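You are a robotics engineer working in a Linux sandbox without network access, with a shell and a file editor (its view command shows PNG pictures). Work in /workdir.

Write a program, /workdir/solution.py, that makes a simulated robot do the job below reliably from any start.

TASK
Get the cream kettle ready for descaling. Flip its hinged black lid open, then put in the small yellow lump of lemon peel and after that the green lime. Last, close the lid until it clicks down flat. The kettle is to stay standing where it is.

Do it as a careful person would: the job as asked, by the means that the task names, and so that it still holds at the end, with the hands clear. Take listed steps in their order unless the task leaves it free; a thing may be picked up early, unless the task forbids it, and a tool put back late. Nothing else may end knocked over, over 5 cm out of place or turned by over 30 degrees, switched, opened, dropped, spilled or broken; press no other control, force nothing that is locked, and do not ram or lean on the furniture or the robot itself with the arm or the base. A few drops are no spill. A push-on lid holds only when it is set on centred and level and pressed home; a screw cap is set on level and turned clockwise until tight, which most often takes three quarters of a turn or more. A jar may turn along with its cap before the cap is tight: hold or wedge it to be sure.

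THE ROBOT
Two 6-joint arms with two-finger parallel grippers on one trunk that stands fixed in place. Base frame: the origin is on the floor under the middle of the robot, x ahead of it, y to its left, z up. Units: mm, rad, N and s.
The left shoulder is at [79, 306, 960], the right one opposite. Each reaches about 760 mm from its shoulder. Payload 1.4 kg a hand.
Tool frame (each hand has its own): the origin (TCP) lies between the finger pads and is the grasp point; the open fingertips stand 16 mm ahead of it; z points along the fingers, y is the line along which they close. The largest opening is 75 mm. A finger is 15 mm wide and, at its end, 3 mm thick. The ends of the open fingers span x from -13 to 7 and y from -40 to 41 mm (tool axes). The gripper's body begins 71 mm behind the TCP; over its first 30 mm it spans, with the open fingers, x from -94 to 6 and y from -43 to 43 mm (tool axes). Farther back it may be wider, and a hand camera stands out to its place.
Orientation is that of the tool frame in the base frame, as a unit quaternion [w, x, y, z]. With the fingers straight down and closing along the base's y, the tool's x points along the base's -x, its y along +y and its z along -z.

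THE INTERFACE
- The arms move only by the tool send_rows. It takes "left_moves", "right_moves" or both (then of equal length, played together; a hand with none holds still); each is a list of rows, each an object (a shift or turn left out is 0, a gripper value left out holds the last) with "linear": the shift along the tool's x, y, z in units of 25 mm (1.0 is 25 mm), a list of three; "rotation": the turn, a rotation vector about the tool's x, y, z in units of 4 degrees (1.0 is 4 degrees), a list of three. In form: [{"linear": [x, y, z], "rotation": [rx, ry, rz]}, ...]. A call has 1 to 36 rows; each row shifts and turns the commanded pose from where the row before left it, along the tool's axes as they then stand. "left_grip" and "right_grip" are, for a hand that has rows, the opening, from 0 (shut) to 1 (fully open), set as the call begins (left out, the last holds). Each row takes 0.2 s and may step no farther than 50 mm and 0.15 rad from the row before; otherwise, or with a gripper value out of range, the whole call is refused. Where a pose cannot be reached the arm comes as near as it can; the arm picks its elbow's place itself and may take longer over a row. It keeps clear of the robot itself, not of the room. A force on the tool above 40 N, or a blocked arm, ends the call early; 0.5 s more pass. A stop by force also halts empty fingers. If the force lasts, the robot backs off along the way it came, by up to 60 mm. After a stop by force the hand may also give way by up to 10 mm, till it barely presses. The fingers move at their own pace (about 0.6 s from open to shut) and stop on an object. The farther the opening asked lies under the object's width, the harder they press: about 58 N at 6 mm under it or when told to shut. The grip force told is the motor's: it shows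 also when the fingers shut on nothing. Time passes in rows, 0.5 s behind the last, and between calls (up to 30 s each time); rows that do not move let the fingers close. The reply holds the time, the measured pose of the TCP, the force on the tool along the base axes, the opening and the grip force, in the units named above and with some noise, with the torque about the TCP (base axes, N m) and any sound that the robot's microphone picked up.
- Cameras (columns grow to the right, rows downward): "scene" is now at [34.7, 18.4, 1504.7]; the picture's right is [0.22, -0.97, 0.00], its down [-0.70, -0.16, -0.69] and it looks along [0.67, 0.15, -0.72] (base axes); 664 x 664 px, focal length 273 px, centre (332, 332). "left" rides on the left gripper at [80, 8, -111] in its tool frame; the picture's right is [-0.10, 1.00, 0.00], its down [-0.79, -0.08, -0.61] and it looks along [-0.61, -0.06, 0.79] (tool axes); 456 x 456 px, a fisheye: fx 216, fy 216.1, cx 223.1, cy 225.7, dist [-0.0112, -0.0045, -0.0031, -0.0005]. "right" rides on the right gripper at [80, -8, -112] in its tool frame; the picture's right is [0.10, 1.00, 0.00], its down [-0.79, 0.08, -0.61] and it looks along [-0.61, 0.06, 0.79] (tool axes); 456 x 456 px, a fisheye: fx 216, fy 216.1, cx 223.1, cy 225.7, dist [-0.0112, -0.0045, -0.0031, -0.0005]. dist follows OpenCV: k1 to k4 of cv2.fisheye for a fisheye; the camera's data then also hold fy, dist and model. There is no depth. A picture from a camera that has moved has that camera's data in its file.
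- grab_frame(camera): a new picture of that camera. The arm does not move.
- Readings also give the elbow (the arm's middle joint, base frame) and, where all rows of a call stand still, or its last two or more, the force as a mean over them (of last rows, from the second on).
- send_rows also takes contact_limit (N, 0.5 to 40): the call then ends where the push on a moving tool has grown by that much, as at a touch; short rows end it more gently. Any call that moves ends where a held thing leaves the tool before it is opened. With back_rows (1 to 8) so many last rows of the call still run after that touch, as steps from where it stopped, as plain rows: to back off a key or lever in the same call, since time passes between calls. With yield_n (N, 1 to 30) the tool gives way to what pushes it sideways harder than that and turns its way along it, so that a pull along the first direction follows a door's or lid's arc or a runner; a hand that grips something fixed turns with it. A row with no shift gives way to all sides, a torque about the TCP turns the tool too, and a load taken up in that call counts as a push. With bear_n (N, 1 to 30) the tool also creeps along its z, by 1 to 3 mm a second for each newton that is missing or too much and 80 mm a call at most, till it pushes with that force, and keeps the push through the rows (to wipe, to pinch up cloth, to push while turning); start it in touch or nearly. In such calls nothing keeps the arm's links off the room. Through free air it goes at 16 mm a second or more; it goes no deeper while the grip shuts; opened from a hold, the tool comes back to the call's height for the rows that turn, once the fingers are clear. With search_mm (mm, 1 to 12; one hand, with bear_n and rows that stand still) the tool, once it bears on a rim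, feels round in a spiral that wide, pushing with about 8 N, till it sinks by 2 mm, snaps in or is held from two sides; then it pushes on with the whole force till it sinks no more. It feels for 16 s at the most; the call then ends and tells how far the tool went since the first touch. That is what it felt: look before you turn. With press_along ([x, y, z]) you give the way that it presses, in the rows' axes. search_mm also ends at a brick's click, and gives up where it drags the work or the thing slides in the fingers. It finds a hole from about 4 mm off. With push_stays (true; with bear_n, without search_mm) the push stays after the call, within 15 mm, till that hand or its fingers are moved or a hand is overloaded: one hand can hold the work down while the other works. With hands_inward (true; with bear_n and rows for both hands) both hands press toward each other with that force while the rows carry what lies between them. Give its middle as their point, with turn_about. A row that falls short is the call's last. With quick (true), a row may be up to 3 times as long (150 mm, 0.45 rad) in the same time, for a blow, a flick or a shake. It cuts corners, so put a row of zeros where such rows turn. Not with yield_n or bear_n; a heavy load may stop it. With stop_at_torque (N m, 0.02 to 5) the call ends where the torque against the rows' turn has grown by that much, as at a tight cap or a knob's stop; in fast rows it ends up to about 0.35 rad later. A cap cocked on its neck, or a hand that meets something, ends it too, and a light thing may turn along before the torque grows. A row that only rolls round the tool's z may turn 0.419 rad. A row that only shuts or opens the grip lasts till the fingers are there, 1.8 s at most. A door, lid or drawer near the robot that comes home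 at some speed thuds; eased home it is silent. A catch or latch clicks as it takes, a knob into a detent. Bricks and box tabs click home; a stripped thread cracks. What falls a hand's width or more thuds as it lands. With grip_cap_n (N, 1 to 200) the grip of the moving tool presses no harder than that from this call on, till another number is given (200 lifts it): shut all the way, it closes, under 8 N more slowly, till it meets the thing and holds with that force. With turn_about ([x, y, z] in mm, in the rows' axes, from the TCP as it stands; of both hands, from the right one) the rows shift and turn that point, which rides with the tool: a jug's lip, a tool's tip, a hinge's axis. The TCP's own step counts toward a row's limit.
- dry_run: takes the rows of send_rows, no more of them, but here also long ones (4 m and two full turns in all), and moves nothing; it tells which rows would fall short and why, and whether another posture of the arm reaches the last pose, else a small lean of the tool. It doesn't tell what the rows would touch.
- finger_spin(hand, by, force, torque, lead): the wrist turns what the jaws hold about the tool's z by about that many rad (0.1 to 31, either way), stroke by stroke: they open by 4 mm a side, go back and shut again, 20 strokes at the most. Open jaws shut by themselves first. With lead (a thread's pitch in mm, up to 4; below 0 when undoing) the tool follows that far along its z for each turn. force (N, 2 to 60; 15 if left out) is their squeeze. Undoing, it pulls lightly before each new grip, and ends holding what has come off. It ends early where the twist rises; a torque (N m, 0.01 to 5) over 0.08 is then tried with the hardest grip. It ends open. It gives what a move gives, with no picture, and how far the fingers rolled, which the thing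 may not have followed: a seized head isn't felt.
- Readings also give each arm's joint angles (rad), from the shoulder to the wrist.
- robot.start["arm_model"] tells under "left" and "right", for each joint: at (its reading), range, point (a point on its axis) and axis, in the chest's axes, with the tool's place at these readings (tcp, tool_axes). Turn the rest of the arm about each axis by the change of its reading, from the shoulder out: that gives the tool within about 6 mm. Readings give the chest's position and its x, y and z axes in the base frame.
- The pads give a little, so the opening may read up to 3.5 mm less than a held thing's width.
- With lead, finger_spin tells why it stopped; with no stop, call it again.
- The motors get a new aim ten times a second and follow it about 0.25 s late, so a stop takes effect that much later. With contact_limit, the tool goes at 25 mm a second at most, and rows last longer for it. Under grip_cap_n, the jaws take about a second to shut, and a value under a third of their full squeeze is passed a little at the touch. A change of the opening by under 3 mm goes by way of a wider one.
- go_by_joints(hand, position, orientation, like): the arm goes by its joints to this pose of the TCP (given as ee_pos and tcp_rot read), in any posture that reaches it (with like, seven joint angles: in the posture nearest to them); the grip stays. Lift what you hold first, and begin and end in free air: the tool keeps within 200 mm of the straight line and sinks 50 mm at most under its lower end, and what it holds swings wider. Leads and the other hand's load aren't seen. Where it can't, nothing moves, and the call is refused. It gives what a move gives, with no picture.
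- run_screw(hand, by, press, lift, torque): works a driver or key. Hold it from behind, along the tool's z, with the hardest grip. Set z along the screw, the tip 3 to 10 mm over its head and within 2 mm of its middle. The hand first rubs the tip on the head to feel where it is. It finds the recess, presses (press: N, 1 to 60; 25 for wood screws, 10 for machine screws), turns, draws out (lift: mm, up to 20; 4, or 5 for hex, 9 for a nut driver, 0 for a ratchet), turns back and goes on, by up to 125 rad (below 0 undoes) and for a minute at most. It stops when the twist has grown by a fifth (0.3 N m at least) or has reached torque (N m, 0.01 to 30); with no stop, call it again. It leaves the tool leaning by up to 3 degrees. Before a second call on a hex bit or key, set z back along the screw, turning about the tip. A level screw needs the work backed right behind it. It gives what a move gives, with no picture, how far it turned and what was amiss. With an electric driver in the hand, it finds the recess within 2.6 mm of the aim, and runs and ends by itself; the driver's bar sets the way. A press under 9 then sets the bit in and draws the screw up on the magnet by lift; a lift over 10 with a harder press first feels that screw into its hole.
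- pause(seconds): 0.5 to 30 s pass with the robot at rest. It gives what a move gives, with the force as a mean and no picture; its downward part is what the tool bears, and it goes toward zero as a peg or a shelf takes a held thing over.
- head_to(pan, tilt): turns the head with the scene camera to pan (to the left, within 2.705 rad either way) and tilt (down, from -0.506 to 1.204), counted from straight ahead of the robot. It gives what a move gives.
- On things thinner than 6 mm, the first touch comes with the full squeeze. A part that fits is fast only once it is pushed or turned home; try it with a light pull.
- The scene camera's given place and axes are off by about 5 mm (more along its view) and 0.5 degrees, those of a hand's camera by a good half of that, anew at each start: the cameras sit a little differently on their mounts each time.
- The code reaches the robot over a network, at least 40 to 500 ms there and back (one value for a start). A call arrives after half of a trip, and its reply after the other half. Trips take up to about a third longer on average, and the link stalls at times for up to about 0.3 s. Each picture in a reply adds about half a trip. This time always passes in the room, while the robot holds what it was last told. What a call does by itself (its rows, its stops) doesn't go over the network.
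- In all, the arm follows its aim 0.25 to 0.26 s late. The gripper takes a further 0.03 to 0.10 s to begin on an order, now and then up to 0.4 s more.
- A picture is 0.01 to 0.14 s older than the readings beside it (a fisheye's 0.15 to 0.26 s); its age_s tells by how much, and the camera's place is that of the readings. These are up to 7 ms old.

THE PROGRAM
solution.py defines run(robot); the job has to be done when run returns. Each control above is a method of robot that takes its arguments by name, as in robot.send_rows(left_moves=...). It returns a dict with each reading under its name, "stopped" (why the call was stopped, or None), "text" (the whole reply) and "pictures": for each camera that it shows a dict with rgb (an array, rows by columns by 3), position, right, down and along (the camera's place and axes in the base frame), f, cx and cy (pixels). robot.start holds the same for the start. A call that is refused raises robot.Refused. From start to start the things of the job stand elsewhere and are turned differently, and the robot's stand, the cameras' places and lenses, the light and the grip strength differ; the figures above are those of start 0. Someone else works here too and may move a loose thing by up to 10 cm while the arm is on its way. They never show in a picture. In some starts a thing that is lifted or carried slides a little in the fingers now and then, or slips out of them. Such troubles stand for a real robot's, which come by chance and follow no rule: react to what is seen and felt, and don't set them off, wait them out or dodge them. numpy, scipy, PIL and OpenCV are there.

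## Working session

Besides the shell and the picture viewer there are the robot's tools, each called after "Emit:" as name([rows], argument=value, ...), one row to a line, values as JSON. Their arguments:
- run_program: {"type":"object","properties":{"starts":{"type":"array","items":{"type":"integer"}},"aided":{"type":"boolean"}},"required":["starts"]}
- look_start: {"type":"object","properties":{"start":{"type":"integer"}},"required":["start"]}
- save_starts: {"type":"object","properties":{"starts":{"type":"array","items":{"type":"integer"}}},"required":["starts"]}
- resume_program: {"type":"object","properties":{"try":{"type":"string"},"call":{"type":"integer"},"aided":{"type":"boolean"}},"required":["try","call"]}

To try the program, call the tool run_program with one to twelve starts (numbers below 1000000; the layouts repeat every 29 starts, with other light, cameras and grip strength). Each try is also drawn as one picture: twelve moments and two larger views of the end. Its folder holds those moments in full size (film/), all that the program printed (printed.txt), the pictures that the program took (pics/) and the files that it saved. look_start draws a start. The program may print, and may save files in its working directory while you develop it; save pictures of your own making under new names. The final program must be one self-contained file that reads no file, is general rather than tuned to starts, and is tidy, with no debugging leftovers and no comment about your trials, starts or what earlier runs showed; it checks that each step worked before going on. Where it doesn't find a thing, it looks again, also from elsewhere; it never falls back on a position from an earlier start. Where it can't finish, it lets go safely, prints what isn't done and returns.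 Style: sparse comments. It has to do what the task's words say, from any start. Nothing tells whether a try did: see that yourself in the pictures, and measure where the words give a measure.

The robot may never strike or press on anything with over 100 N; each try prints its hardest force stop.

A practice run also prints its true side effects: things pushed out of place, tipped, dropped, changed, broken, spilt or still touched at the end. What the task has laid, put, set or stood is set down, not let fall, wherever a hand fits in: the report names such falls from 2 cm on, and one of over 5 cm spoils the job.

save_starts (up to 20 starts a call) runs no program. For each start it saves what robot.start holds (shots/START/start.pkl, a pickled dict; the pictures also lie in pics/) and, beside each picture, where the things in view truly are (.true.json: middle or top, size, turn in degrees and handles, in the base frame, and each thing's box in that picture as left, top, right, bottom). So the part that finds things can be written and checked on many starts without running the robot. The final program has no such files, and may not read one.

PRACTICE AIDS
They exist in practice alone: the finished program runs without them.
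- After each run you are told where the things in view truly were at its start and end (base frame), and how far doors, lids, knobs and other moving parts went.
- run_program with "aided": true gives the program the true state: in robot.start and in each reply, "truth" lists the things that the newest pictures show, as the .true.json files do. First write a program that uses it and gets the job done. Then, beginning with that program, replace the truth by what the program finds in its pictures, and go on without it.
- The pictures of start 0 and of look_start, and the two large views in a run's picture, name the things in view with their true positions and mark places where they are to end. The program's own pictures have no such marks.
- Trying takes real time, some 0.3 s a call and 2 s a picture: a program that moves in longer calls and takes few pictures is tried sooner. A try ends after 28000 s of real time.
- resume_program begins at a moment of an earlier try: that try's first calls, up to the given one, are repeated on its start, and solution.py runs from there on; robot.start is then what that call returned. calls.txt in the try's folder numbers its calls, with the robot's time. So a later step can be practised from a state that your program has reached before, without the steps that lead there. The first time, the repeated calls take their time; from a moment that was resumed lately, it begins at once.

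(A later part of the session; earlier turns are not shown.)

```bash
cd /workdir && sed -n 1,330p src/e_job.py
```

```text
# ---------------------------------------------------------------- the job

STAYS_OPEN = 74 * DEG
FLAT = 3 * DEG
FRUIT_SQUEEZE = 18.0


class Job:
    def __init__(self, robot):
        self.robot, self.room = robot, Room()
        self.arms = self.room.arms
        self.arms.update({side: Arm(robot, side, self.room) for side in SIDES})
        self.over_mouth = set()
        self.tries = 0
        self.taken_from = self.knob_hold = None

    def alone(self, side):
        """That arm, with the other one out of its way."""
        for arm in self.arms.values():
            if arm.side != side:
                arm.park()
        return self.arms[side]

    def check_reach(self, arm, p, axes):
        """Asks for a new plan where the arm's error, known by now, spoils this one. Later tries make do."""
        if self.tries == 0 and not arm.reaches(p, axes):
            raise Trouble(f"the {arm.side} arm falls short")

    def out_of_reach(self, what):
        """The next try plans more hopefully."""
        for arm in self.arms.values():
            arm.forget(0.6)
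        return Trouble(f"no hand can {what}")

    # Looking

    def survey(self):
        """Parks the hands and sees from the head where things are."""
        for arm in self.arms.values():
            arm.park()
        for pan, tilt in ((None, None), (0.35, 0.75), (-0.35, 0.75), (0.0, 1.0)):
            if pan is not None:
                self.robot.head_to(pan=pan, tilt=tilt)
            picture = Picture(self.robot.grab_frame(camera="scene")["pictures"]["scene"])
            fit = self.room.kettle and fit_from_head(picture, self.room.kettle)
            if not fit or fit.quality < 0.68:
                fit = max(filter(None, [find_kettle(picture), fit]), key=lambda each: each.quality)
            dbg_fit("survey", fit)  #DEV
            if fit.quality > 0.55:
                self.room.kettle = fit.found()
                self.room.things = find_things(picture, self.room.kettle)
                self.room.used_places += [thing.centre for thing in self.room.things.values()]
                self.room.posts = find_posts(picture) or self.room.posts
                dbg_room(self.room)  #DEV
                return
        raise Trouble("the kettle is not to be seen")

    def new_fit(self, arm, lid_spread):
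        p, axes = arm.pose
        return KettleFit(arm.look(), self.room.kettle, p - axes @ WRIST_TO_TCP, [9, 9, 9, 0.05, 0.05, 0.05, lid_spread])

    def sight_kettle(self, arm, first=False, lid_spread=1e-4):
        """Learns from a hand's camera how that hand truly stands to the kettle."""
        fit = self.new_fit(arm, lid_spread).search(first)
        if not first and fit.quality < 0.6:
            fit.search(True)
        dbg_fit("sight " + arm.side, fit)  #DEV
        believed, seen = arm.pose, fit.put_right(*arm.pose)
        if fit.quality < 0.4 or norm(seen[0] - arm.reading[0]) > 48:
            arm.forget(1)
            raise Trouble("the hand's camera doesn't show the kettle where it was")
        arm.learn(*seen)
        dbg("   learnt", arm.twist[3:] / DEG, arm.shift, "moved", seen[0] - believed[0], "left", turn_of(seen[1] @ arm.pose[1].T) / DEG)  #DEV
        fit.picture.carry(believed, arm.pose)
        return fit

    def sight_fruit(self, arm, thing, within):
        """How far from its expected place a hand's camera sees a fruit on the counter."""
        blobs = [(blob.doubt(thing.name, blob.abreast(thing.centre)), blob) for blob in find_blobs(arm.look())
                 if norm(blob.by_size(thing.name) - thing.centre) < within]
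        doubt, blob = min(blobs, key=lambda each: each[0], default=(np.inf, None))
        dbg("sight fruit", thing.name, doubt, blob and thing.centre - blob.by_size(thing.name), blob and (blob.major / blob.minor, blob.on_light, blob.green_to_red, blob.vividness))  #DEV
        if doubt > 14:
            raise Trouble(f"the {thing.name} is not where it was")
        return blob.by_size(thing.name) - thing.centre

    def sight_load(self, arm, name, picture):
        """Checks that the hand still has the fruit, and notes where in the fingers."""
        p, axes = arm.pose
        expected = p + axes @ arm.load[:3]
        seen = [blob.abreast(expected) for blob in find_blobs(picture) if norm(blob.by_size(name) - expected) < 40]
        if seen:
            arm.load[:3] = axes.T @ (min(seen, key=lambda centre: norm(centre - expected)) - p)
        dbg("load", len(seen), arm.load, arm.width)  #DEV
        self.feel_load(arm, name)

    def feel_load(self, arm, name):
        if arm.width < 0.55 * SIZES[name][2]:
            arm.load = None
            raise Trouble(f"the hand doesn't have the {name}")

    def look_round(self, name):
        """Looks for a fruit with the hands' cameras, from both sides of the kettle. True if it is found."""
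        for side, (p, axes) in [(side, view) for side in SIDES for view in plan_views(self.room, side)]:
            arm = self.alone(side)
            arm.travel(p, axes)
            try:
                picture = self.sight_kettle(arm, first=True).picture
            except Trouble:
                picture = arm.look()
            seen = find_things(picture, self.room.kettle)
            if name in seen:
                self.room.things[name] = seen[name]
                return True
        return False

    # The lid

    def take_knob(self, arm, hold):
        kettle = self.room.kettle
        loose = 0.06 if kettle.lid > FLAT else 1e-4
        for first, back in ((True, 1.0), (False, 0.35)):
            p, axes = (v[0] for v in knob_poses(kettle, *hold, [kettle.lid]))
            if first:
                arm.travel(p + axes @ BACK_OFF, axes, KNOB_OPENING)
            else:
                arm.settle(p + back * axes @ BACK_OFF, axes, within=4, tries=1)
            kettle.lid = self.sight_kettle(arm, first, loose).lid
            self.check_reach(arm, *knob_poses(kettle, *hold, np.linspace(0, hold[3], 6)))
        arm.settle(*(v[0] for v in knob_poses(kettle, *hold, [kettle.lid])), step=8)
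        dbg_look(arm, "at knob")  #DEV
        arm.grip(0, 15)
        if not 15 < arm.width < 30:
            raise Trouble("the fingers missed the knob")
        self.knob_hold = arm, hold

    def swing_lid(self, goal):
        """Turns the lid by the knob, which keeps the place in the fingers that it has now."""
        (arm, hold), kettle = self.knob_hold, self.room.kettle
        angles = np.linspace(kettle.lid, goal, int(abs(goal - kettle.lid) / (3 * DEG)) + 2)
        knobs, axes = kettle.to_base(swung(KNOB, angles)), knob_poses(kettle, *hold, angles)[1]
        turns = axes @ axes[0].T
        p0 = arm.pose[0]  #DEV
        arm.follow(knobs + turns @ (arm.pose[0] - knobs[0]), turns @ arm.pose[1])
        kettle.lid = goal
        dbg("swing", goal / DEG, knobs[-1] + turns[-1] @ (p0 - knobs[0]) - arm.pose[0])  #DEV
        if arm.width < 8:
            raise Trouble("the knob slipped out of the fingers")

    def leave_knob(self):
        arm, self.knob_hold = self.knob_hold[0], None
        arm.grip(KNOB_OPENING)
        p, axes = arm.pose
        arm.follow(p + axes @ BACK_OFF, axes)
        return arm

    def open_by_knob(self, plan):
        arm = self.arms[plan.side]
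        self.take_knob(arm, plan.hold)
        for goal in LID_OPEN + np.array([-2, -1, 1, 3]) * DEG:
            self.swing_lid(goal)
            self.room.kettle.lid = self.sight_kettle(arm, False, 0.1).lid
            if self.room.kettle.lid > STAYS_OPEN + 3.5 * DEG:
                break
        self.leave_knob()

    def open_with_two_hands(self, plan):
        kettle, pusher = self.room.kettle, self.arms[plan.side]
        handover = plan.lift.hold[3]
        self.take_knob(self.arms[plan.lift.side], plan.lift.hold)
        self.swing_lid(handover)
        p, axes = push_poses(kettle, plan.axes, plan.sideways, [plan.entry, handover - 3 * DEG])
        ahead = axes[0, :, 2]
        pusher.travel(p[0] - 75 * ahead, axes[0], 0)
        self.sight_kettle(pusher, True, 0.06)
        self.check_reach(pusher, *push_poses(kettle, plan.axes, plan.sideways, [plan.entry, 78 * DEG]))
        pusher.settle(p[0] - 40 * ahead, axes[0], within=3, tries=1)
        self.sight_kettle(pusher, False, 0.06)
        pusher.settle(p[0], axes[0], within=3, tries=1, step=8)
        pusher.follow(p[1], axes[1], 5)
        dbg_look(pusher, "under lid")  #DEV
        self.leave_knob().park()
        kettle.lid = handover
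        for goal in (80 * DEG, 85 * DEG, 90 * DEG):
            p, axes = push_poses(kettle, plan.axes, plan.sideways, np.linspace(kettle.lid, goal, 12))
            pusher.follow(p, axes, 6)
            p, axes = push_poses(kettle, plan.axes, plan.sideways, [60 * DEG])
            pusher.follow(p, axes, 8, rests=3)
            kettle.lid = LID_OPEN
            if self.lid_seen_by(pusher) > STAYS_OPEN:
                break
            kettle.lid = 60 * DEG
        pusher.follow(p[0] - 75 * ahead, axes[0])

    def lid_seen_by(self, arm):
        fit = self.new_fit(arm, 0.1).search(False).find_lid().refine([4, 3, 2])
        dbg_fit("lid by " + arm.side, fit)  #DEV
        return fit.lid

    def open_lid(self):
        if self.room.kettle.is_open:
            return
        self.room.kettle.lid = 0.0
        plan = cheapest(plan_knob(self.room, side, LID_OPEN) for side in SIDES)
        pair = cheapest(plan_two_hands(self.room, side) for side in SIDES) if plan.cost > 3 else Plan()
        dbg("open", vars(plan), vars(pair))  #DEV
        if pair.cost + 1 < plan.cost:
            self.open_with_two_hands(pair)
        elif plan.cost < np.inf:
            self.open_by_knob(plan)
        else:
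            raise self.out_of_reach("swing the lid")
        self.survey()
        if not self.room.kettle.is_open:
            raise Trouble("the lid didn't stay open")

    def close_by_hook(self, plan):
        arm, kettle = self.arms[plan.side], self.room.kettle
        p, axes = hook_poses(kettle, *plan.hook)
        arm.travel(p[0], axes[0], FULL_OPENING)
        kettle.lid = self.sight_kettle(arm, True, 0.06).lid
        p, axes = hook_poses(kettle, *plan.hook)
        self.check_reach(arm, p, axes)
        arm.settle((p[0] + p[1]) / 2, axes[0], within=3, tries=1)
        kettle.lid = self.sight_kettle(arm, False, 0.06).lid
        p, axes = hook_poses(kettle, *plan.hook)
        arm.settle(p[1], axes[1], within=2, tries=2, step=8)
        dbg_look(arm, "hook")  #DEV
        arm.follow(p[2:], axes[2:], 5, rests=3)
        kettle.lid = 0.0
        return arm

    def press_lid(self):
        plan = cheapest(plan_press(self.room, side) for side in SIDES)
        if plan.cost == np.inf:
            raise self.out_of_reach("press the lid")
        arm = self.alone(plan.side)
        arm.travel(plan.p[0], plan.axes, 10)
        self.sight_kettle(arm, True, 0.05)
        arm.settle(plan.p[0] - 20 * UP, plan.axes, within=3, tries=1)
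        arm.follow(plan.p[1] - 6 * UP, plan.axes, 4)
        arm.follow(plan.p[0], plan.axes)
        return arm

    def close_lid(self):
        for arm in self.arms.values():
            arm.heard = ""
        if self.room.kettle.is_open:
            plan = cheapest(plan_knob(self.room, side, LID_OPEN) for side in SIDES)
            hook = cheapest(plan_hook(self.room, side) for side in SIDES) if plan.cost > 3 else Plan()
            dbg("close", vars(plan), vars(hook))  #DEV
            if hook.cost + 1 < plan.cost:
                arm = self.close_by_hook(hook)
            elif plan.cost < np.inf:
                self.take_knob(self.arms[plan.side], plan.hold)
                self.swing_lid(0.0)
                for beyond in (-2 * DEG, -4 * DEG):
                    if "click" not in self.knob_hold[0].heard:
                        self.swing_lid(beyond)
                self.room.kettle.lid = 0.0
                arm = self.leave_knob()
            else:
                raise self.out_of_reach("swing the lid")
        else:
            arm = self.press_lid()
        lid = self.lid_seen_by(arm)
        if lid > FLAT * (2 if "click" in arm.heard else 1):
            raise Trouble("the lid isn't down flat")
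        self.survey()
        if self.room.kettle.lid > 15 * DEG:
            raise Trouble("the lid isn't shut")

    # The fruit

    def pick(self, arm, thing, plan):
        p, axes, name = plan.p, plan.axes, thing.name
        arm.settle(p + 0.45 * (plan.hover - p), axes, within=3, tries=1)
        arm.shift -= self.sight_fruit(arm, thing, 25)
        arm.settle(p + 0.15 * (plan.hover - p), axes, tries=2, step=8)
        sink = 5 * UP * (name == PEEL)
        arm.follow(p - sink, axes, 5)
        arm.shift -= self.sight_fruit(arm, thing, 25)
        dbg("at fruit", p - arm.pose[0], axes.T @ (p - arm.pose[0]))  #DEV
        if norm(p - arm.pose[0]) > 4:
            arm.follow(p - sink, axes, 5)
        arm.grip(0, FRUIT_SQUEEZE)
        if not 0.8 * thing.size[2] < arm.width < thing.size[0] + 5:
            raise Trouble(f"the fingers missed the {name}")
        held = arm.pose[1].T @ (thing.centre - arm.pose[0]) * [1, 0, 1]
        arm.load, self.taken_from = np.append(held, thing.size[0] / 2), self.room.things.pop(name)
        self.over_mouth.discard(name)
        arm.follow(np.array([p + 15 * UP, plan.hover]), axes, 10)
        self.sight_load(arm, name, arm.look())

    def drag(self, arm, thing, plan):
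        arm.settle(plan.p + 0.5 * (plan.hover - plan.p), plan.axes, within=3, tries=1)
        arm.shift -= self.sight_fruit(arm, thing, 25)
        arm.settle(plan.p + 9 * UP, plan.axes, within=2, tries=2, step=8)
        dbg_look(arm, "over")  #DEV
        pressed = plan.p - 6 * UP
        arm.follow(np.array([pressed, pressed + plan.pull, pressed + plan.pull + 45 * UP]), plan.axes, 4)
        thing.centre = thing.centre + 0.6 * plan.pull
        thing.centre = thing.centre + self.sight_fruit(arm, thing, 60) * [1, 1, 0]
        dbg("dragged", plan.pull, thing.centre, _S["truth"][thing.name]["centre"])  #DEV

    def set_down(self, arm, spot):
        """Lays the fruit that the arm holds on the counter."""
        plan = plan_pick(self.room, arm.side, spot)
        if plan.cost == np.inf:
            raise self.out_of_reach(f"lay the {spot.name} down")
        p = grasp_point(spot, plan.axes, arm.load[:3], plan.opening)
        arm.travel(plan.hover, plan.axes)
        arm.follow(p - 4 * UP, plan.axes, 6, rests=2)
        dbg_look(arm, "set down")  #DEV
        arm.grip(plan.opening)
        arm.load = None
        arm.follow(np.array([p + 8 * UP, plan.hover]), plan.axes, 10)

    def fetch(self, name):
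        """Returns an arm that holds the fruit and can bring it to the kettle, or None if the fruit is nowhere."""
        load = np.append(HOLDS[name][0], SIZES[name][0] / 2)
        drops = {side: plan_drop(self.room, side, load, SIZES[name][1]).cost for side in SIDES}
        if min(drops.values()) == np.inf:
            raise self.out_of_reach(f"bring the {name} over the kettle")
        for _ in range(12):
            if name not in self.room.things and not self.look_round(name):
                return None
            thing = self.room.things[name]
            picks = [plan_pick(self.room, side, thing) for side in SIDES]
            plan = min(picks, key=lambda pick: pick.cost + min(drops[pick.side], 100))
```

```bash
cd /workdir && sed -n 331,800p src/e_job.py
```

```text
            near_enough = plan.cost < np.inf
            if not near_enough:
                plan = cheapest(plan_drag(self.room, side, thing) for side in SIDES)
            dbg("fetch", name, [p.cost for p in picks], drops)  #DEV
            dbg_plan(plan)  #DEV
            if plan.cost == np.inf:
                break
            arm = self.alone(plan.side)
            arm.travel(plan.hover, plan.axes, plan.opening)
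            shift = arm.shift.copy()
            arm.shift -= self.sight_fruit(arm, thing, 28 + 10 * min(self.tries, 3))
            if not arm.reaches(plan.p + 5 * UP, plan.axes):
                continue
            if not near_enough:
                self.drag(arm, thing, plan)
            elif drops[arm.side] < np.inf:
                self.pick(arm, thing, plan)
                # What was corrected sideways may as well have been the fruit's place as the arm's.
                arm.shift[:2] = (arm.shift + shift)[:2] / 2
                return arm
            else:
                relay = plan_relay(self.room, name)
                dbg("relay", relay.cost, relay.cost < 99 and relay.spot.centre)  #DEV
                if relay.cost == np.inf:
                    break
                self.pick(arm, thing, plan)
                self.set_down(arm, relay.spot)
                self.survey()
        raise self.out_of_reach(f"get at the {name}")

    def drop(self, arm, name):
        kettle = self.room.kettle
        plan = plan_drop(self.room, arm.side, arm.load, arm.width)
        if plan.cost == np.inf:
            raise Trouble(f"the {arm.side} hand can't bring the {name} to the kettle")
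        dbg_plan(plan)  #DEV
        way, axes = drop_poses(kettle, plan.place, plan.axes, arm.load[:3])
        arm.travel(way[0], plan.axes)
        self.over_mouth.add(name)
        self.sight_load(arm, name, self.sight_kettle(arm, True, 0.03).picture)
        self.check_reach(arm, way[3], plan.axes)
        arm.settle(way[1], plan.axes, within=4, tries=1)
        self.sight_load(arm, name, self.sight_kettle(arm, False, 0.03).picture)
        way, axes = drop_poses(kettle, plan.place, plan.axes, arm.load[:3])
        arm.follow(way[2:], axes[2:], 12)
        arm.settle(way[3], plan.axes, within=3, tries=2)
        dbg_look(arm, "release")  #DEV
        self.feel_load(arm, name)
        arm.grip(plan.opening)
        arm.load = None
        arm.play([], rests=2)
        arm.follow(way[2::-1], axes[2::-1])

    def put_in(self, name):
        self.open_lid()
        arm = self.fetch(name)
        if arm is not None:
            self.drop(arm, name)
            self.survey()
        if name in self.room.things or name not in self.over_mouth:
            raise Trouble(f"the {name} is not in the kettle")

    # Going on after trouble

    def raise_hands(self):
        self.robot.head_to(pan=0.0, tilt=0.82)
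        for arm in self.arms.values():
            p, axes = arm.pose
            if p[2] < COUNTER + 60:
                arm.follow([p[0], p[1], COUNTER + 70], axes, 30, rests=0)
        self.survey()

    def recover(self):
        """Lets go of the lid, backs the hands away, lays down what they carry and looks again."""
        if self.knob_hold:
            self.leave_knob()
        for arm in self.arms.values():
            if not arm.parked:
                if arm.load is not None:
                    arm.grip(0, FRUIT_SQUEEZE)
                    if arm.width < 12:
                        arm.load = None
                if arm.load is None and 3 < arm.width < KNOB_OPENING - 10:
                    arm.grip(KNOB_OPENING)
                arm.follow(*plan_escape(self.room, arm.side, *arm.pose, arm.width, arm.load))
                if arm.load is not None:
                    self.over_mouth.discard(self.taken_from.name)
                    self.set_down(arm, self.taken_from)
        self.survey()

    def attempt(self, step, tries=7):
        for self.tries in range(tries):
            try:
                if self.tries:
                    self.recover()
                step()
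                return True
            except (Trouble, self.robot.Refused) as trouble:
                print(f"Trouble: {trouble}")
        return False


def run(robot):
    job = Job(robot)
    steps = {"find the kettle": job.raise_hands, "open the lid": job.open_lid,
             "put in the lemon peel": lambda: job.put_in(PEEL), "put in the lime": lambda: job.put_in(LIME),
             "close the lid": job.close_lid}
    for done, step in enumerate(steps.values()):
        if not job.attempt(step):
            job.attempt(job.recover, 2)
            print("Not done: " + ", ".join(list(steps)[done:]) + ".")
            return
    print("Done: the lemon peel and the lime are in the kettle, and its lid is shut.")
```

```bash
cd /workdir && cat src/c_plan.py
```

```text
# ---------------------------------------------------------------- the arm's geometry

SIDES = {"left": 1, "right": -1}
UPPER_ARM, FOREARM, FOREARM_BEND, WRIST_LINK = 264.0, np.hypot(245, 60), np.arctan2(60, 245), 74.0
WRIST_TO_TCP = np.array([44.0, 0.0, 166.3])
# Joints: base, shoulder, elbow, wrist pitch, wrist yaw, roll. The elbow and the yaw stay short of their singularities.
LOW = np.array([-1.7, -1.2, 0.0, -1.53, -1.40, -2.05])
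HIGH = np.array([1.7, 2.05, 2.9, 1.53, 1.40, 2.05])
STRAIGHTEST = 0.6
STRETCH = np.sqrt(UPPER_ARM ** 2 + FOREARM ** 2 + 2 * UPPER_ARM * FOREARM * np.cos(STRAIGHTEST - FOREARM_BEND))
LEVEL = np.array([[0.0, 0.0, 1.0], [0.0, 1.0, 0.0], [-1.0, 0.0, 0.0]])
FULL_OPENING = 75.0
FINGER_TAPER = 0.176


def aim(heading, pitch, roll=0.0):
    """Tool axes for fingers that point along a heading, pitched down, and close level unless rolled."""
    return about(2, heading) @ about(1, pitch) @ LEVEL @ about(2, roll)


def root(side):
    return np.array([60.0, 300.0 * SIDES[side], 960.0])


def forward(side, q):
    """The TCP, the tool's axes, and the points along the arm that its links are modelled round."""
    base = about(2, q[..., 0])

    def link(length, angle):
        return length * (base[..., 0] * np.sin(angle)[..., None] + UP * np.cos(angle)[..., None])

    pitch = q[..., 1] + q[..., 2] + q[..., 3]
    elbow = root(side) + 20 * base[..., 0] + link(UPPER_ARM, q[..., 1])
    wrist = elbow + link(FOREARM, q[..., 1] + q[..., 2] - FOREARM_BEND)
    hub = wrist + link(WRIST_LINK, pitch)
    axes = base @ about(1, pitch - np.pi / 2) @ about(2, q[..., 4]) @ LEVEL @ about(2, q[..., 5])
    links = [elbow + (wrist - elbow) * t for t in (0, 0.25, 0.5, 0.75, 1)] + [hub + link(65, pitch - np.pi / 2)]
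    return hub + apply(axes, WRIST_TO_TCP), axes, np.stack(links, -2)


def inverse(side, p, axes, twist=0.0):
    """Joint angles less their twist, and the room left to the nearest limit (100 mm of stretch count as 1 rad)."""
    hub = p - apply(axes, WRIST_TO_TCP) - root(side)
    heading = np.arctan2(hub[..., 1], hub[..., 0])
    local = about(2, -heading) @ axes
    yaw = np.arcsin(np.clip(local[..., 1, 2], -1, 1))
    pitch = (np.arctan2(local[..., 0, 2], local[..., 2, 2]) + 1) % (2 * np.pi) - 1
    roll = np.arctan2(local[..., 1, 0], local[..., 1, 1])
    out = norm(hub[..., :2]) - 20 - WRIST_LINK * np.sin(pitch)
    up = hub[..., 2] - WRIST_LINK * np.cos(pitch)
    span = np.hypot(out, up)
    bend = np.arccos(np.clip((span ** 2 - UPPER_ARM ** 2 - FOREARM ** 2) / (2 * UPPER_ARM * FOREARM), -1, 1))
    shoulder = np.arctan2(out, up) - np.arctan2(FOREARM * np.sin(bend), UPPER_ARM + FOREARM * np.cos(bend))
    elbow = bend + FOREARM_BEND
    q = np.stack([heading, shoulder, elbow, pitch - shoulder - elbow, yaw, roll], -1) - twist
    return q, np.minimum(np.minimum(q - LOW, HIGH - q).min(-1), np.minimum(STRETCH - span, norm(hub[..., :2]) - 70) / 100)


def within_reach(side, p, axes):
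    """The same poses, but for those that the arm can't take: they become the nearest in its joints."""
    q, slack = inverse(side, p, axes)
    q += np.maximum(STRAIGHTEST - q[..., 2:3], 0) * [0, -0.49, 1, -0.51, 0, 0]
    places, turned, _ = forward(side, q.clip(LOW + 0.01, HIGH - 0.01))
    return np.where((slack < 0.01)[:, None], places, p), np.where((slack < 0.01)[:, None, None], turned, axes)


def hand_balls(side, opening):
    """Balls (x, y, z, radius) in the tool frame: the fingertips first, the camera last."""
    finger = [(4, 1.5, 13, 3), (-5, 1.5, 13, 3), (3.5, 3, 3, 4), (-12, 3, 3, 4), (2, 5, -10, 6), (-22, 5, -10, 6),
              (0, 8, -25, 8.5), (-16, 8, -25, 8.5), (-32, 8, -25, 8.5), (-2, 11, -42, 11), (-26, 11, -42, 11),
              (-50, 11, -42, 11), (1, 19, -56, 10), (-25, 19, -56, 10), (-50, 19, -56, 10), (-72, 19, -56, 10)]
    balls = [(x, s * (opening / 2 + y), z, r) for x, y, z, r in finger for s in (1, -1)]
    balls += [(x, y, -66, 13) for x in (-4, -44, -82) for y in (-33, 0, 33)]
    balls += [(-44, 0, z, 33) for z in (-100, -135, -170)]
    balls += [(x, SIDES[side] * x / 10, -111, 7) for x in (0, 16, 32, 48, 64)] + [(84, SIDES[side] * 8, -113, 14)]
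    return np.array(balls, float)


def arm_balls(side, q, opening, load=None):
    """Centres and radii of balls that fill the hand, the forearm and what the hand carries."""
    p, axes, links = forward(side, q)
    hand = hand_balls(side, opening)
    if load is not None:
        hand = np.vstack([hand, load])
    centres = p[..., None, :] + hand[:, :3] @ np.swapaxes(axes, -1, -2)
    return np.concatenate([centres, links], -2), np.concatenate([hand[:, 3], [45, 40, 38, 38, 45, 45]])


# ---------------------------------------------------------------- what is in the way

def to_segment(points, a, b):
    a, b = np.asarray(a, float), np.asarray(b, float)
    t = np.clip((points - a) @ (b - a) / np.sum((b - a) ** 2), 0, 1)
    return norm(points - a - t[..., None] * (b - a))


def to_solid(sideways, upward):
    return np.hypot(np.maximum(sideways, 0), np.maximum(upward, 0)) + np.minimum(np.maximum(sideways, upward), 0)


def to_kettle(own, lid, knob=True):
    """Distance from points in the kettle's frame; lid is an angle for each set of points, or None for no lid."""
    gaps = [to_solid(norm(own[..., :2]) - wall_at(own[..., 2]), own[..., 2] - RIM), to_segment(own, [-52, 0, 165], [-70, 0, 190]) - 10,
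            to_segment(own, *SWITCH) - 20]
    gaps += [to_segment(own, HANDLE[i], HANDLE[j]) - HANDLE_RADIUS - 2 for i, j in ((0, 3), (3, 5), (5, 9), (9, 12))]
    if lid is not None:
        shut = HINGE + (own - HINGE) @ about(1, lid)
        out = norm(shut[..., :2])
        top = 211.5 - 8 * np.minimum(out / 58, 1) ** 2
        gaps.append(to_solid(np.maximum(out - 59, -42 - shut[..., 0]), np.maximum(shut[..., 2] - top, 193.5 - shut[..., 2])))
        if knob:
            gaps.append(norm(shut - KNOB + [0, 0, 2]) - 12)
    return np.minimum.reduce(gaps)


class Room:
    def __init__(self):
        self.kettle = None
        self.things = {}
        self.posts = []
        self.used_places = []
        self.arms = {}

    def off_counter(self, points):
        """How far points lie outside the span of what was seen standing on the counter."""
        known, ways = np.array([*self.kettle.to_base(ring(65, 0, n=12)), *self.used_places]), ring(1, 0)
        return np.maximum((points @ ways.T - (known @ ways.T).max(0)).max(-1), 0)

    def postures(self, side, p, axes):
        """The joints' readings that truly bring the hand there, as far as their errors are known, and their slack."""
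        return inverse(side, p - self.arms[side].shift, axes, self.arms[side].twist)

    def balls(self, side, q, opening, load=None):
        centres, radii = arm_balls(side, q + self.arms[side].twist, opening, load)
        return centres + self.arms[side].shift, radii

    def gaps(self, side, q, opening, load=None, lid="as is", knob=True, skip=None, other=True):
        """Free distance round each ball of an arm in the postures q, and its height over the counter."""
        centres, radii = self.balls(side, q, opening, load)
        gaps = np.full(centres.shape[:-1], 300.0)
        if self.kettle is not None:
            lid = self.kettle.lid if isinstance(lid, str) else lid
            gaps = np.minimum(gaps, to_kettle(self.kettle.to_own(centres), lid, knob))
        for name, thing in self.things.items():
            if name != skip:
                gaps = np.minimum(gaps, norm(centres - thing.centre) - thing.size[0] / 2)
        for x, y, radius, top in self.posts:
            gaps = np.minimum(gaps, to_solid(norm(centres[..., :2] - [x, y]) - radius, centres[..., 2] - top))
        gaps = np.minimum(gaps, norm(centres[..., :2]) - 110)
        for arm in self.arms.values():
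            if other and arm.side != side and not arm.parked:
                gaps = np.minimum(gaps, to_balls(centres, *arm.balls()))
        return gaps - radii, centres[..., 2] - radii - COUNTER

    def gap(self, *args, **options):
        return np.minimum(*self.gaps(*args, **options))


def to_balls(points, centres, radii):
    squares = np.sum(points ** 2, -1)[..., None] + np.sum(centres ** 2, -1) - 2 * points @ centres.T
    return (np.sqrt(np.maximum(squares, 0)) - radii).min(-1)


def strain(slack, gap):
    """The cost of coming near a joint's limit or an obstacle."""
    return 6 * np.exp(-np.maximum(slack, -0.3) / 0.07) + 8 * np.exp(-np.maximum(gap, -30) / 7)


class Plan:
    def __init__(self, cost=np.inf, **parts):
        self.cost = cost
        self.__dict__.update(parts)


def cheapest(plans):
    return min(list(plans) + [Plan()], key=lambda plan: plan.cost)


def rank(room, side, p, axes, cost, gap_of, limit=np.inf):
    """Adds the strain to the cost of each sequence of poses; it is infinite where the arm can't go."""
    q, slack = room.postures(side, p, axes)
    slack = slack.min(1)
    rough = np.where(slack > 0.02, cost + strain(slack, 300.0), np.inf)
    total = np.full(len(cost), np.inf)
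    order = np.argsort(rough)
    for rows in np.array_split(order, len(order) // 250 + 1):
        rows = rows[rough[rows] < min(total.min(), limit)]
        if len(rows) == 0:
            break
        gap = gap_of(q[rows])
        total[rows] = np.where(gap > 2, cost[rows] + strain(slack[rows], gap), np.inf)
    return total


def plan_route(room, side, start, end, opening, load):
    """Postures from start to end that keep clear of everything, and keep a load over the counter if they can."""
    rng = np.random.default_rng(0)
    ends = room.gap(side, np.array([start, end]), opening, load).min(-1)
    tucked = np.array([0, -0.45, 1.5, 0.9, 0, 0])
    plan = Plan()
    for count, corners in ((1, 0), (180, 1), (360, 2)):
        way = np.tile(np.linspace(start, end, corners + 2), (count, 1, 1))
        if corners:
            inner = way[:, 1:-1]
            inner[..., 1:4] += (tucked[1:4] - inner[..., 1:4]) * rng.uniform(0, 1, (count, corners, 1)) ** 2
            inner += rng.normal(size=inner.shape) * [0.2, 0.15, 0.25, 0.25, 0.2, 0.2]
            way[:, 1:-1] = inner.clip(LOW + [0, 0, 0.7, 0.1, 0.1, 0.1], HIGH - 0.1)
        legs = [np.linspace(way[:, i], way[:, i + 1], 40 // (corners + 1), endpoint=False, axis=1) for i in range(corners + 1)]
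        q = np.concatenate(legs + [way[:, -1:]], 1)
        p, axes, _ = forward(side, q)
        slack = inverse(side, p, axes)[1]
        gap = np.concatenate([room.gap(side, part, opening, load).min(-1) for part in np.array_split(q, count // 30 + 1)])
        wanted = np.minimum(np.minimum(ends[0] - 4 + 0.15 * norm(p - p[:, :1]), ends[1] - 4 + 0.15 * norm(p - p[:, -1:])), 40)
        lack = (wanted - gap).max(1)
        safe = (lack <= 0) if corners < 2 else gap.min(1) > min(ends.min() - 4, 12)
        safe &= slack.min(1) > min(slack[0, 0], slack[0, -1], 0.05) - 0.02
        cost = norm(np.diff(way, axis=1)).sum(1) + 0.15 * np.maximum(lack, 0)
        if load is not None:
            cost += np.sum(room.off_counter(p[:, 1:]) * norm(np.diff(p, axis=1)), 1) / 12000
        best = np.argmin(np.where(safe, cost, np.inf))
        if safe[best]:
            plan = cheapest([plan, Plan(cost[best], corners=way[best])])
            if load is None:
                break
    return plan


def plan_escape(room, side, p, axes, opening, load):
    """A short straight move, backward or upward, that takes the hand clear of what it is near."""
    ways = np.array([-70 * axes[:, 2] + 20 * UP, 60 * UP - 30 * axes[:, 2], -60 * axes[:, 2], 40 * UP, -35 * axes[:, 2], 0 * UP])
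    places = p + ways[:, None] * np.array([0.25, 0.5, 0.75, 1])[:, None]
    q, slack = room.postures(side, places, np.broadcast_to(axes, places.shape + (3,)))
    gap = room.gap(side, q, opening, load).min(-1).clip(None, 30)
    return places[np.argmax(np.where(slack.min(1) > 0, gap.sum(1) + 3 * gap.min(1), -1e3 - norm(ways))), -1], axes


# ---------------------------------------------------------------- plans for the lid

KNOB_IN_HAND = np.array([1.0, 0.0, 7.0])
KNOB_OPENING = 52.0
BACK_OFF = np.array([-18.0, 0.0, -65.0])
PUSH_TIP = np.array([-4.0, 0.0, 16.0])


def knob_poses(kettle, heading, first, last, end, angles):
    """Hand poses that hold the knob at these lid angles; the hand's pitch to the lid goes from first to last."""
    heading, first, last = (np.asarray(v, float)[..., None] for v in (heading, first, last))
    angles = np.asarray(angles, float)
    axes = kettle.axes @ about(1, angles) @ aim(heading, first + (last - first) * np.clip(angles / end, 0, 1))
    return kettle.to_base(swung(KNOB, angles)) - apply(axes, KNOB_IN_HAND), axes


def plan_knob(room, side, end, headings=np.arange(0, 360, 7.5)):
    """A hold on the knob that turns the lid between shut and the angle end."""
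    heading, first, change = grid(np.asarray(headings) * DEG, np.arange(10, 46, 5) * DEG,
                                  np.array([-40, -30, -20, -10, 0, 15, 30, 45, 60, 75]) * DEG)
    heading, first, last = (v[first + change > -1e-6] for v in (heading, first, first + change))
    angles = np.array([0, 0.3, 0.65, 1.03, 0, 1]) * end
    p, axes = knob_poses(room.kettle, heading, first, last, end, angles)
    p[:, 4:] += apply(axes[:, 4:], BACK_OFF)

    def gap_of(q):
        gap = room.gap(side, q, KNOB_OPENING, lid=angles, knob=False, other=False)
        return gap[..., 22:].min((1, 2))

    cost = rank(room, side, p, axes, 1.5 * np.abs(last - first) + 2 * (first - 25 * DEG) ** 2, gap_of)
    best = np.argmin(cost)
    return Plan(cost[best], side=side, hold=(heading[best], first[best], last[best], end))


def under_lid(angles, sideways=0.0):
    """The place on the lid's underside that a fingertip pushes or carries, in the kettle's frame."""
    reach = np.interp(angles, [25 * DEG, 45 * DEG], [86, 72])
    return swung(np.stack(np.broadcast_arrays(HINGE[0] - reach, sideways, 194), -1), angles)


def push_poses(kettle, axes, sideways, angles):
    axes = np.repeat((kettle.axes @ axes)[..., None, :, :], len(angles), -3)
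    return kettle.to_base(under_lid(np.asarray(angles, float), sideways)) - apply(axes, PUSH_TIP), axes


def plan_two_hands(room, lifter):
    """One hand lifts the lid half by its knob; the other then pushes it up from below."""
    pusher, sign = ("right", -1) if lifter == "left" else ("left", 1)
    heading, pitch, roll = grid(np.arange(-75, 26, 10) * sign * DEG, np.arange(-5, 26, 5) * DEG, np.arange(-80, 81, 20) * DEG)
    turned = aim(heading, pitch, roll)
    plan = Plan()
    for handover, lift_heading in itertools.product(np.array([42, 36, 30, 27, 24]) * DEG, range(15, 91, 15)):
        lift = plan_knob(room, lifter, handover, [sign * lift_heading])
        lift.cost += 4 * (42 * DEG - handover)
        if lift.cost >= min(plan.cost, 9):
            continue
        p, axes = knob_poses(room.kettle, *lift.hold, [handover] * 2)
        p[1] += axes[1] @ BACK_OFF
        centres, radii = room.balls(lifter, room.postures(lifter, p, axes)[0], KNOB_OPENING)
        centres, radii = centres.reshape(-1, 3), np.tile(radii, 2)
        entry = max(handover - 14 * DEG, 0.58 * handover)
        angles = np.array([entry, entry, handover - 3 * DEG, 62 * DEG, 86 * DEG])
        p, axes = push_poses(room.kettle, turned, sign * 12, angles)
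        p[:, 0] -= 75 * axes[:, 0, :, 2]

        def gap_of(q):
            free = room.gap(pusher, q, 0, lid=None, other=False).min((1, 2))
            lid = room.gap(pusher, q, 0, lid=np.maximum(angles, handover), other=False)
            balls, sizes = room.balls(pusher, q[:, :3], 0)
            apart = (to_balls(balls, centres, radii) - sizes)[..., 12:].min((1, 2))
            return np.minimum.reduce([free + 3, lid[:, :2].min((1, 2)) + 3, lid[..., 18:].min((1, 2)) + 8, apart - 12])

        cost = rank(room, pusher, p, axes, lift.cost + 0.3 * np.abs(roll) + 0.3 * np.abs(heading), gap_of, limit=plan.cost)
        best = np.argmin(cost)
        plan = cheapest([plan, Plan(cost[best], lift=lift, side=pusher, axes=turned[best], sideways=sign * 12, entry=entry)])
    return plan


def hook_poses(kettle, heading, pitch):
    """The open fingers go round the standing lid's side edge; the far one tips it, the near one lets it down."""
    heading, pitch = np.broadcast_arrays(heading, pitch)
    axes = aim(heading, pitch)
    ahead, sign = axes[..., 2], np.sign(heading)[..., None]
    inward = axes[..., 1] * sign
    edge = swung([0, 0, 202], kettle.lid) - sign * [0, 58, 0]
    depth = np.minimum(FULL_OPENING * np.tan(np.abs(heading)) - 24 / np.cos(heading), 42)[..., None]
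    round_edge = edge + inward * (FULL_OPENING / 2 - 10) + ahead * (depth - 16)
    near_tip = inward * FULL_OPENING / 2 + ahead * 16 - 7 * axes[..., 0]
    far_finger_clear = (-sign * 67 + inward * FULL_OPENING / 2 - ahead * 16) * [0, 1, 0]
    way = [round_edge - 85 * ahead, round_edge, round_edge - [36, 0, 0]]
    way += [(under_lid(a * DEG) - near_tip) * [1, 0, 1] + far_finger_clear for a in (47, 34, 21)]
    way += [way[-1] - [22, 0, 0] - 45 * ahead * [1, 1, 0]]
    return kettle.to_base(np.stack(way, -2)), np.repeat((kettle.axes @ axes)[..., None, :, :], len(way), -3)


def plan_hook(room, side):
    heading, pitch = grid(np.array([-60, -55, -50, -45, -40, 40, 45, 50, 55, 60]) * DEG, np.array([3, 8, 13]) * DEG)
    p, axes = hook_poses(room.kettle, heading, pitch)

    def gap_of(q):
        return room.gap(side, q, FULL_OPENING, lid=None, other=False).min((1, 2))

    cost = rank(room, side, p, axes, 2 * np.abs(np.abs(heading) - 50 * DEG), gap_of)
    best = np.argmin(cost)
    return Plan(cost[best], side=side, hook=(heading[best], pitch[best]))


def plan_press(room, side):
    """Shut fingers that come down on the knob."""
    heading, pitch = grid(np.arange(-80, 81, 10) * DEG, np.arange(10, 46, 5) * DEG)
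    axes = np.repeat(aim(heading, pitch)[:, None], 2, 1)
    p = room.kettle.to_base(KNOB + [[0, 0, 45], [0, 0, 4]]) - apply(axes, [7, 0, 13])

    def gap_of(q):
        return room.gap(side, q, 10, lid=0.0, knob=False, other=False)[..., 22:].min((1, 2))

    cost = rank(room, side, p, axes, (pitch - 25 * DEG) ** 2, gap_of)
    best = np.argmin(cost)
    return Plan(cost[best], side=side, p=p[best], axes=axes[best, 0])


# ---------------------------------------------------------------- plans for the fruit

# Where between the pads a fruit is best held (tool frame). The peel is a dome and is safe only by its foot.
HOLDS = {PEEL: np.array([[3.5, 0, 11.5]]), LIME: np.array([[-1.0, 0, 3], [0, 0, 9]])}


def grasp_point(thing, axes, held, opening):
    """The TCP that has the fruit between the pads, raised as far as the fingertips must clear the counter."""
    p = thing.centre - apply(axes, held)
    corners = np.array([(x, way * (opening / 2 + 2), 15.5) for x in (7.5, -7.5) for way in (1, -1)])
    lowest = (axes[..., 2, :] @ corners.T).min(-1) + p[..., 2]
    return p + UP * np.maximum(COUNTER + 1.2 - lowest, 0)[..., None]


def hover_over(p, axes):
    return p - 60 * axes[..., 2] + 22 * UP


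def plan_pick(room, side, thing):
    name = thing.name
    toward = np.arctan2(*(thing.centre - root(side))[1::-1])
    plans = []
    for tight, held in itertools.product((False, True), HOLDS[name]):
        opening = min(thing.size[0] + (9 if tight else 20), FULL_OPENING)
        heading, pitch, roll = grid(toward + np.array([-75, -60, -45, -30, -20, -10, 0, 10, 20, 30, 45, 60, 75]) * DEG,
                                    np.array([21, 24, 27, 30, 33, 36, 39, 42, 46, 50, 56, 62, 70, 80]) * DEG,
                                    np.array([-60, -45, -35, -25, -15, -8, 0, 8, 15, 25, 35, 45, 60]) * DEG)
        axes = aim(heading, pitch, roll)
        p = grasp_point(thing, axes, held, opening)
        raised = (p + axes @ held - thing.centre)[:, 2]
        closing = axes[:, :, 1]
        lengthwise = (closing[:, :2] @ [np.cos(thing.yaw), np.sin(thing.yaw)]) ** 2 * (name == LIME)
        cost = ((20 if name == PEEL else 6) * closing[:, 2] ** 2 + 0.5 * lengthwise + 0.8 * (pitch - 62 * DEG) ** 2
                + 0.2 * (heading - toward) ** 2 + 0.06 * raised ** 2 + 0.6 * tight + 0.5 * (held[2] > HOLDS[name][0, 2]))
        cost[raised > 6] = np.inf

        def gap_of(q):
            free, above = room.gaps(side, q, opening, skip=name, other=False)
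            return np.minimum(free.min((1, 2)), above[..., 22:].min((1, 2)) + 2)

        way = np.stack([p, (p + hover_over(p, axes)) / 2, hover_over(p, axes)], 1)
        cost = rank(room, side, way, np.repeat(axes[:, None], 3, 1), cost, gap_of)
        best = np.argmin(cost)
        plans.append(Plan(cost[best], side=side, p=p[best], axes=axes[best], hover=way[best, 2], opening=opening))
    return cheapest(plans)


def plan_drag(room, side, thing):
    """The open hand lies on its side, and the back of its lower finger draws a fruit nearer."""
    toward = np.arctan2(*(thing.centre - root(side))[1::-1])
    heading, pitch, roll, overlap = grid(toward + np.arange(-30, 31, 6) * DEG, np.arange(8, 41, 3) * DEG,
                                         [-np.pi / 2, np.pi / 2], [6, 10, 14, 18, 22, 26])
    axes = aim(heading, pitch, roll)
    down, ahead = axes[:, :, 1] * -np.sign(axes[:, 2, 1:2]), axes[:, :, 2]
    radius = thing.size[1] / 2
    middle = thing.centre * [1, 1, 0] + (COUNTER + thing.size[2] - radius) * UP
    touch = middle - radius * unit(down + FINGER_TAPER * ahead)
    p = touch - down * (FULL_OPENING / 2 + 3 + FINGER_TAPER * overlap[:, None]) + ahead * (overlap[:, None] - 16)
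    back = -unit(ahead * [1, 1, 0])
    pull = back * 2 * overlap[:, None]
    way = np.stack([p + 8 * UP, p + pull, p + 25 * back + 45 * UP], 1)

    def gap_of(q):
        free, above = room.gaps(side, q, FULL_OPENING, skip=thing.name, other=False)
        return np.minimum(free.min((1, 2)), above[..., 22:].min((1, 2)) + 2)

    cost = 40 / overlap + 6 * (pitch - 35 * DEG) ** 2 + (heading - toward) ** 2
    cost = rank(room, side, way, np.repeat(axes[:, None], 3, 1), cost, gap_of)
    best = np.argmin(cost)
    return Plan(cost[best], side=side, p=p[best], axes=axes[best], hover=way[best, 2], opening=FULL_OPENING, pull=pull[best])


def plan_relay(room, name):
    """A free place on the counter that both hands reach."""
    places = np.stack(grid(range(300, 800, 12), range(-400, 400, 12), [COUNTER + WAIST[name]]), -1)
    places = places[room.off_counter(places) == 0]
    gaps = [to_kettle(room.kettle.to_own(places), None)]
    gaps += [norm(places - thing.centre) for thing in room.things.values() if thing.name != name]
    farthest = np.max([norm(places - root(side)) for side in SIDES], 0)
    plans = []
    for place in places[np.argsort(farthest + 3 * np.maximum(100 - np.min(gaps, 0), 0))[:40:5]]:
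        spot = Thing(name, place)
        plans.append(Plan(sum(plan_pick(room, side, spot).cost for side in SIDES), spot=spot))
    return cheapest(plans)


def drop_poses(kettle, place, axes, held):
    """The way in: beside the mouth, over it and down to the place (kettle frame) where the fruit is let go."""
    end = kettle.to_base(place) - apply(axes, held)
    over = end + UP * np.maximum(RIM + 50 - place[..., 2:], 0)
    back = unit(axes[..., 2] * [1, 1, 0])
    way = np.stack([over - 100 * back + 10 * UP, over - 50 * back + 5 * UP, over, end], -2)
    return way, np.repeat(axes[..., None, :, :], 4, -3)


def plan_drop(room, side, load, width):
    """How to hold the fruit (load: its place in the hand and its radius) as low over the mouth as the hand gets."""
    toward = np.arctan2(*(room.kettle.foot - root(side))[1::-1])
    heading, pitch, roll, spot = grid(toward + np.arange(-78, 79, 6) * DEG, np.array([-10, 0, 8, 16, 24, 32, 40, 48]) * DEG,
                                      np.array([-60, -45, -30, -15, 0, 15, 30, 45, 60]) * DEG, range(5))
    spots = np.array([[-4, 0], [-12, 0], [-20, 0], [-14, 14], [-14, -14]], float)[spot.astype(int)]
    axes = aim(heading, pitch, roll)
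    opening = min(width + 11, FULL_OPENING)

    def gap_of(q):
        gap = room.gap(side, q, opening, other=False).min((1, 2))
        return np.minimum(gap, room.gap(side, q[:, :3], 0, load=load, other=False)[..., -7].min(1))

    plan = Plan()
    for height in (14, 24, 36, 50, 70, 90, 110, 122, 135):
        place = np.column_stack([spots, np.full(len(spots), RIM + height)])
        cost = height / 45 + 2.5 * roll ** 2 + norm(spots) ** 2 * (1 + height / 50) * load[3] / 27000
        cost = rank(room, side, *drop_poses(room.kettle, place, axes, load[:3]), cost, gap_of, limit=plan.cost)
        best = np.argmin(cost)
        plan = cheapest([plan, Plan(cost[best], side=side, place=place[best], axes=axes[best], opening=opening)])
    return plan


def plan_views(room, side):
    """Poses from which a hand's camera sees the counter beside and behind the kettle."""
    views = []
    for ahead, aside, heading in ((-60, 230, -15), (60, 210, -40)):
        x, y, z, pitch = grid([0, -40, -80, -120], [0, 50, 100], [110, 150, 190], np.array([35, 45, 55]) * DEG)
        p = room.kettle.foot + np.stack([ahead + x, (aside + y) * SIDES[side], z], -1)
        axes = aim(heading * DEG * SIDES[side], pitch)
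        cost = rank(room, side, p[:, None], axes[:, None], (y - x - z) / 100 - pitch,
                    lambda q: room.gap(side, q, FULL_OPENING, other=False).min((1, 2)) - 25)
        if cost.min() < np.inf:
            views.append((p[np.argmin(cost)], axes[np.argmin(cost)]))
    return views
```

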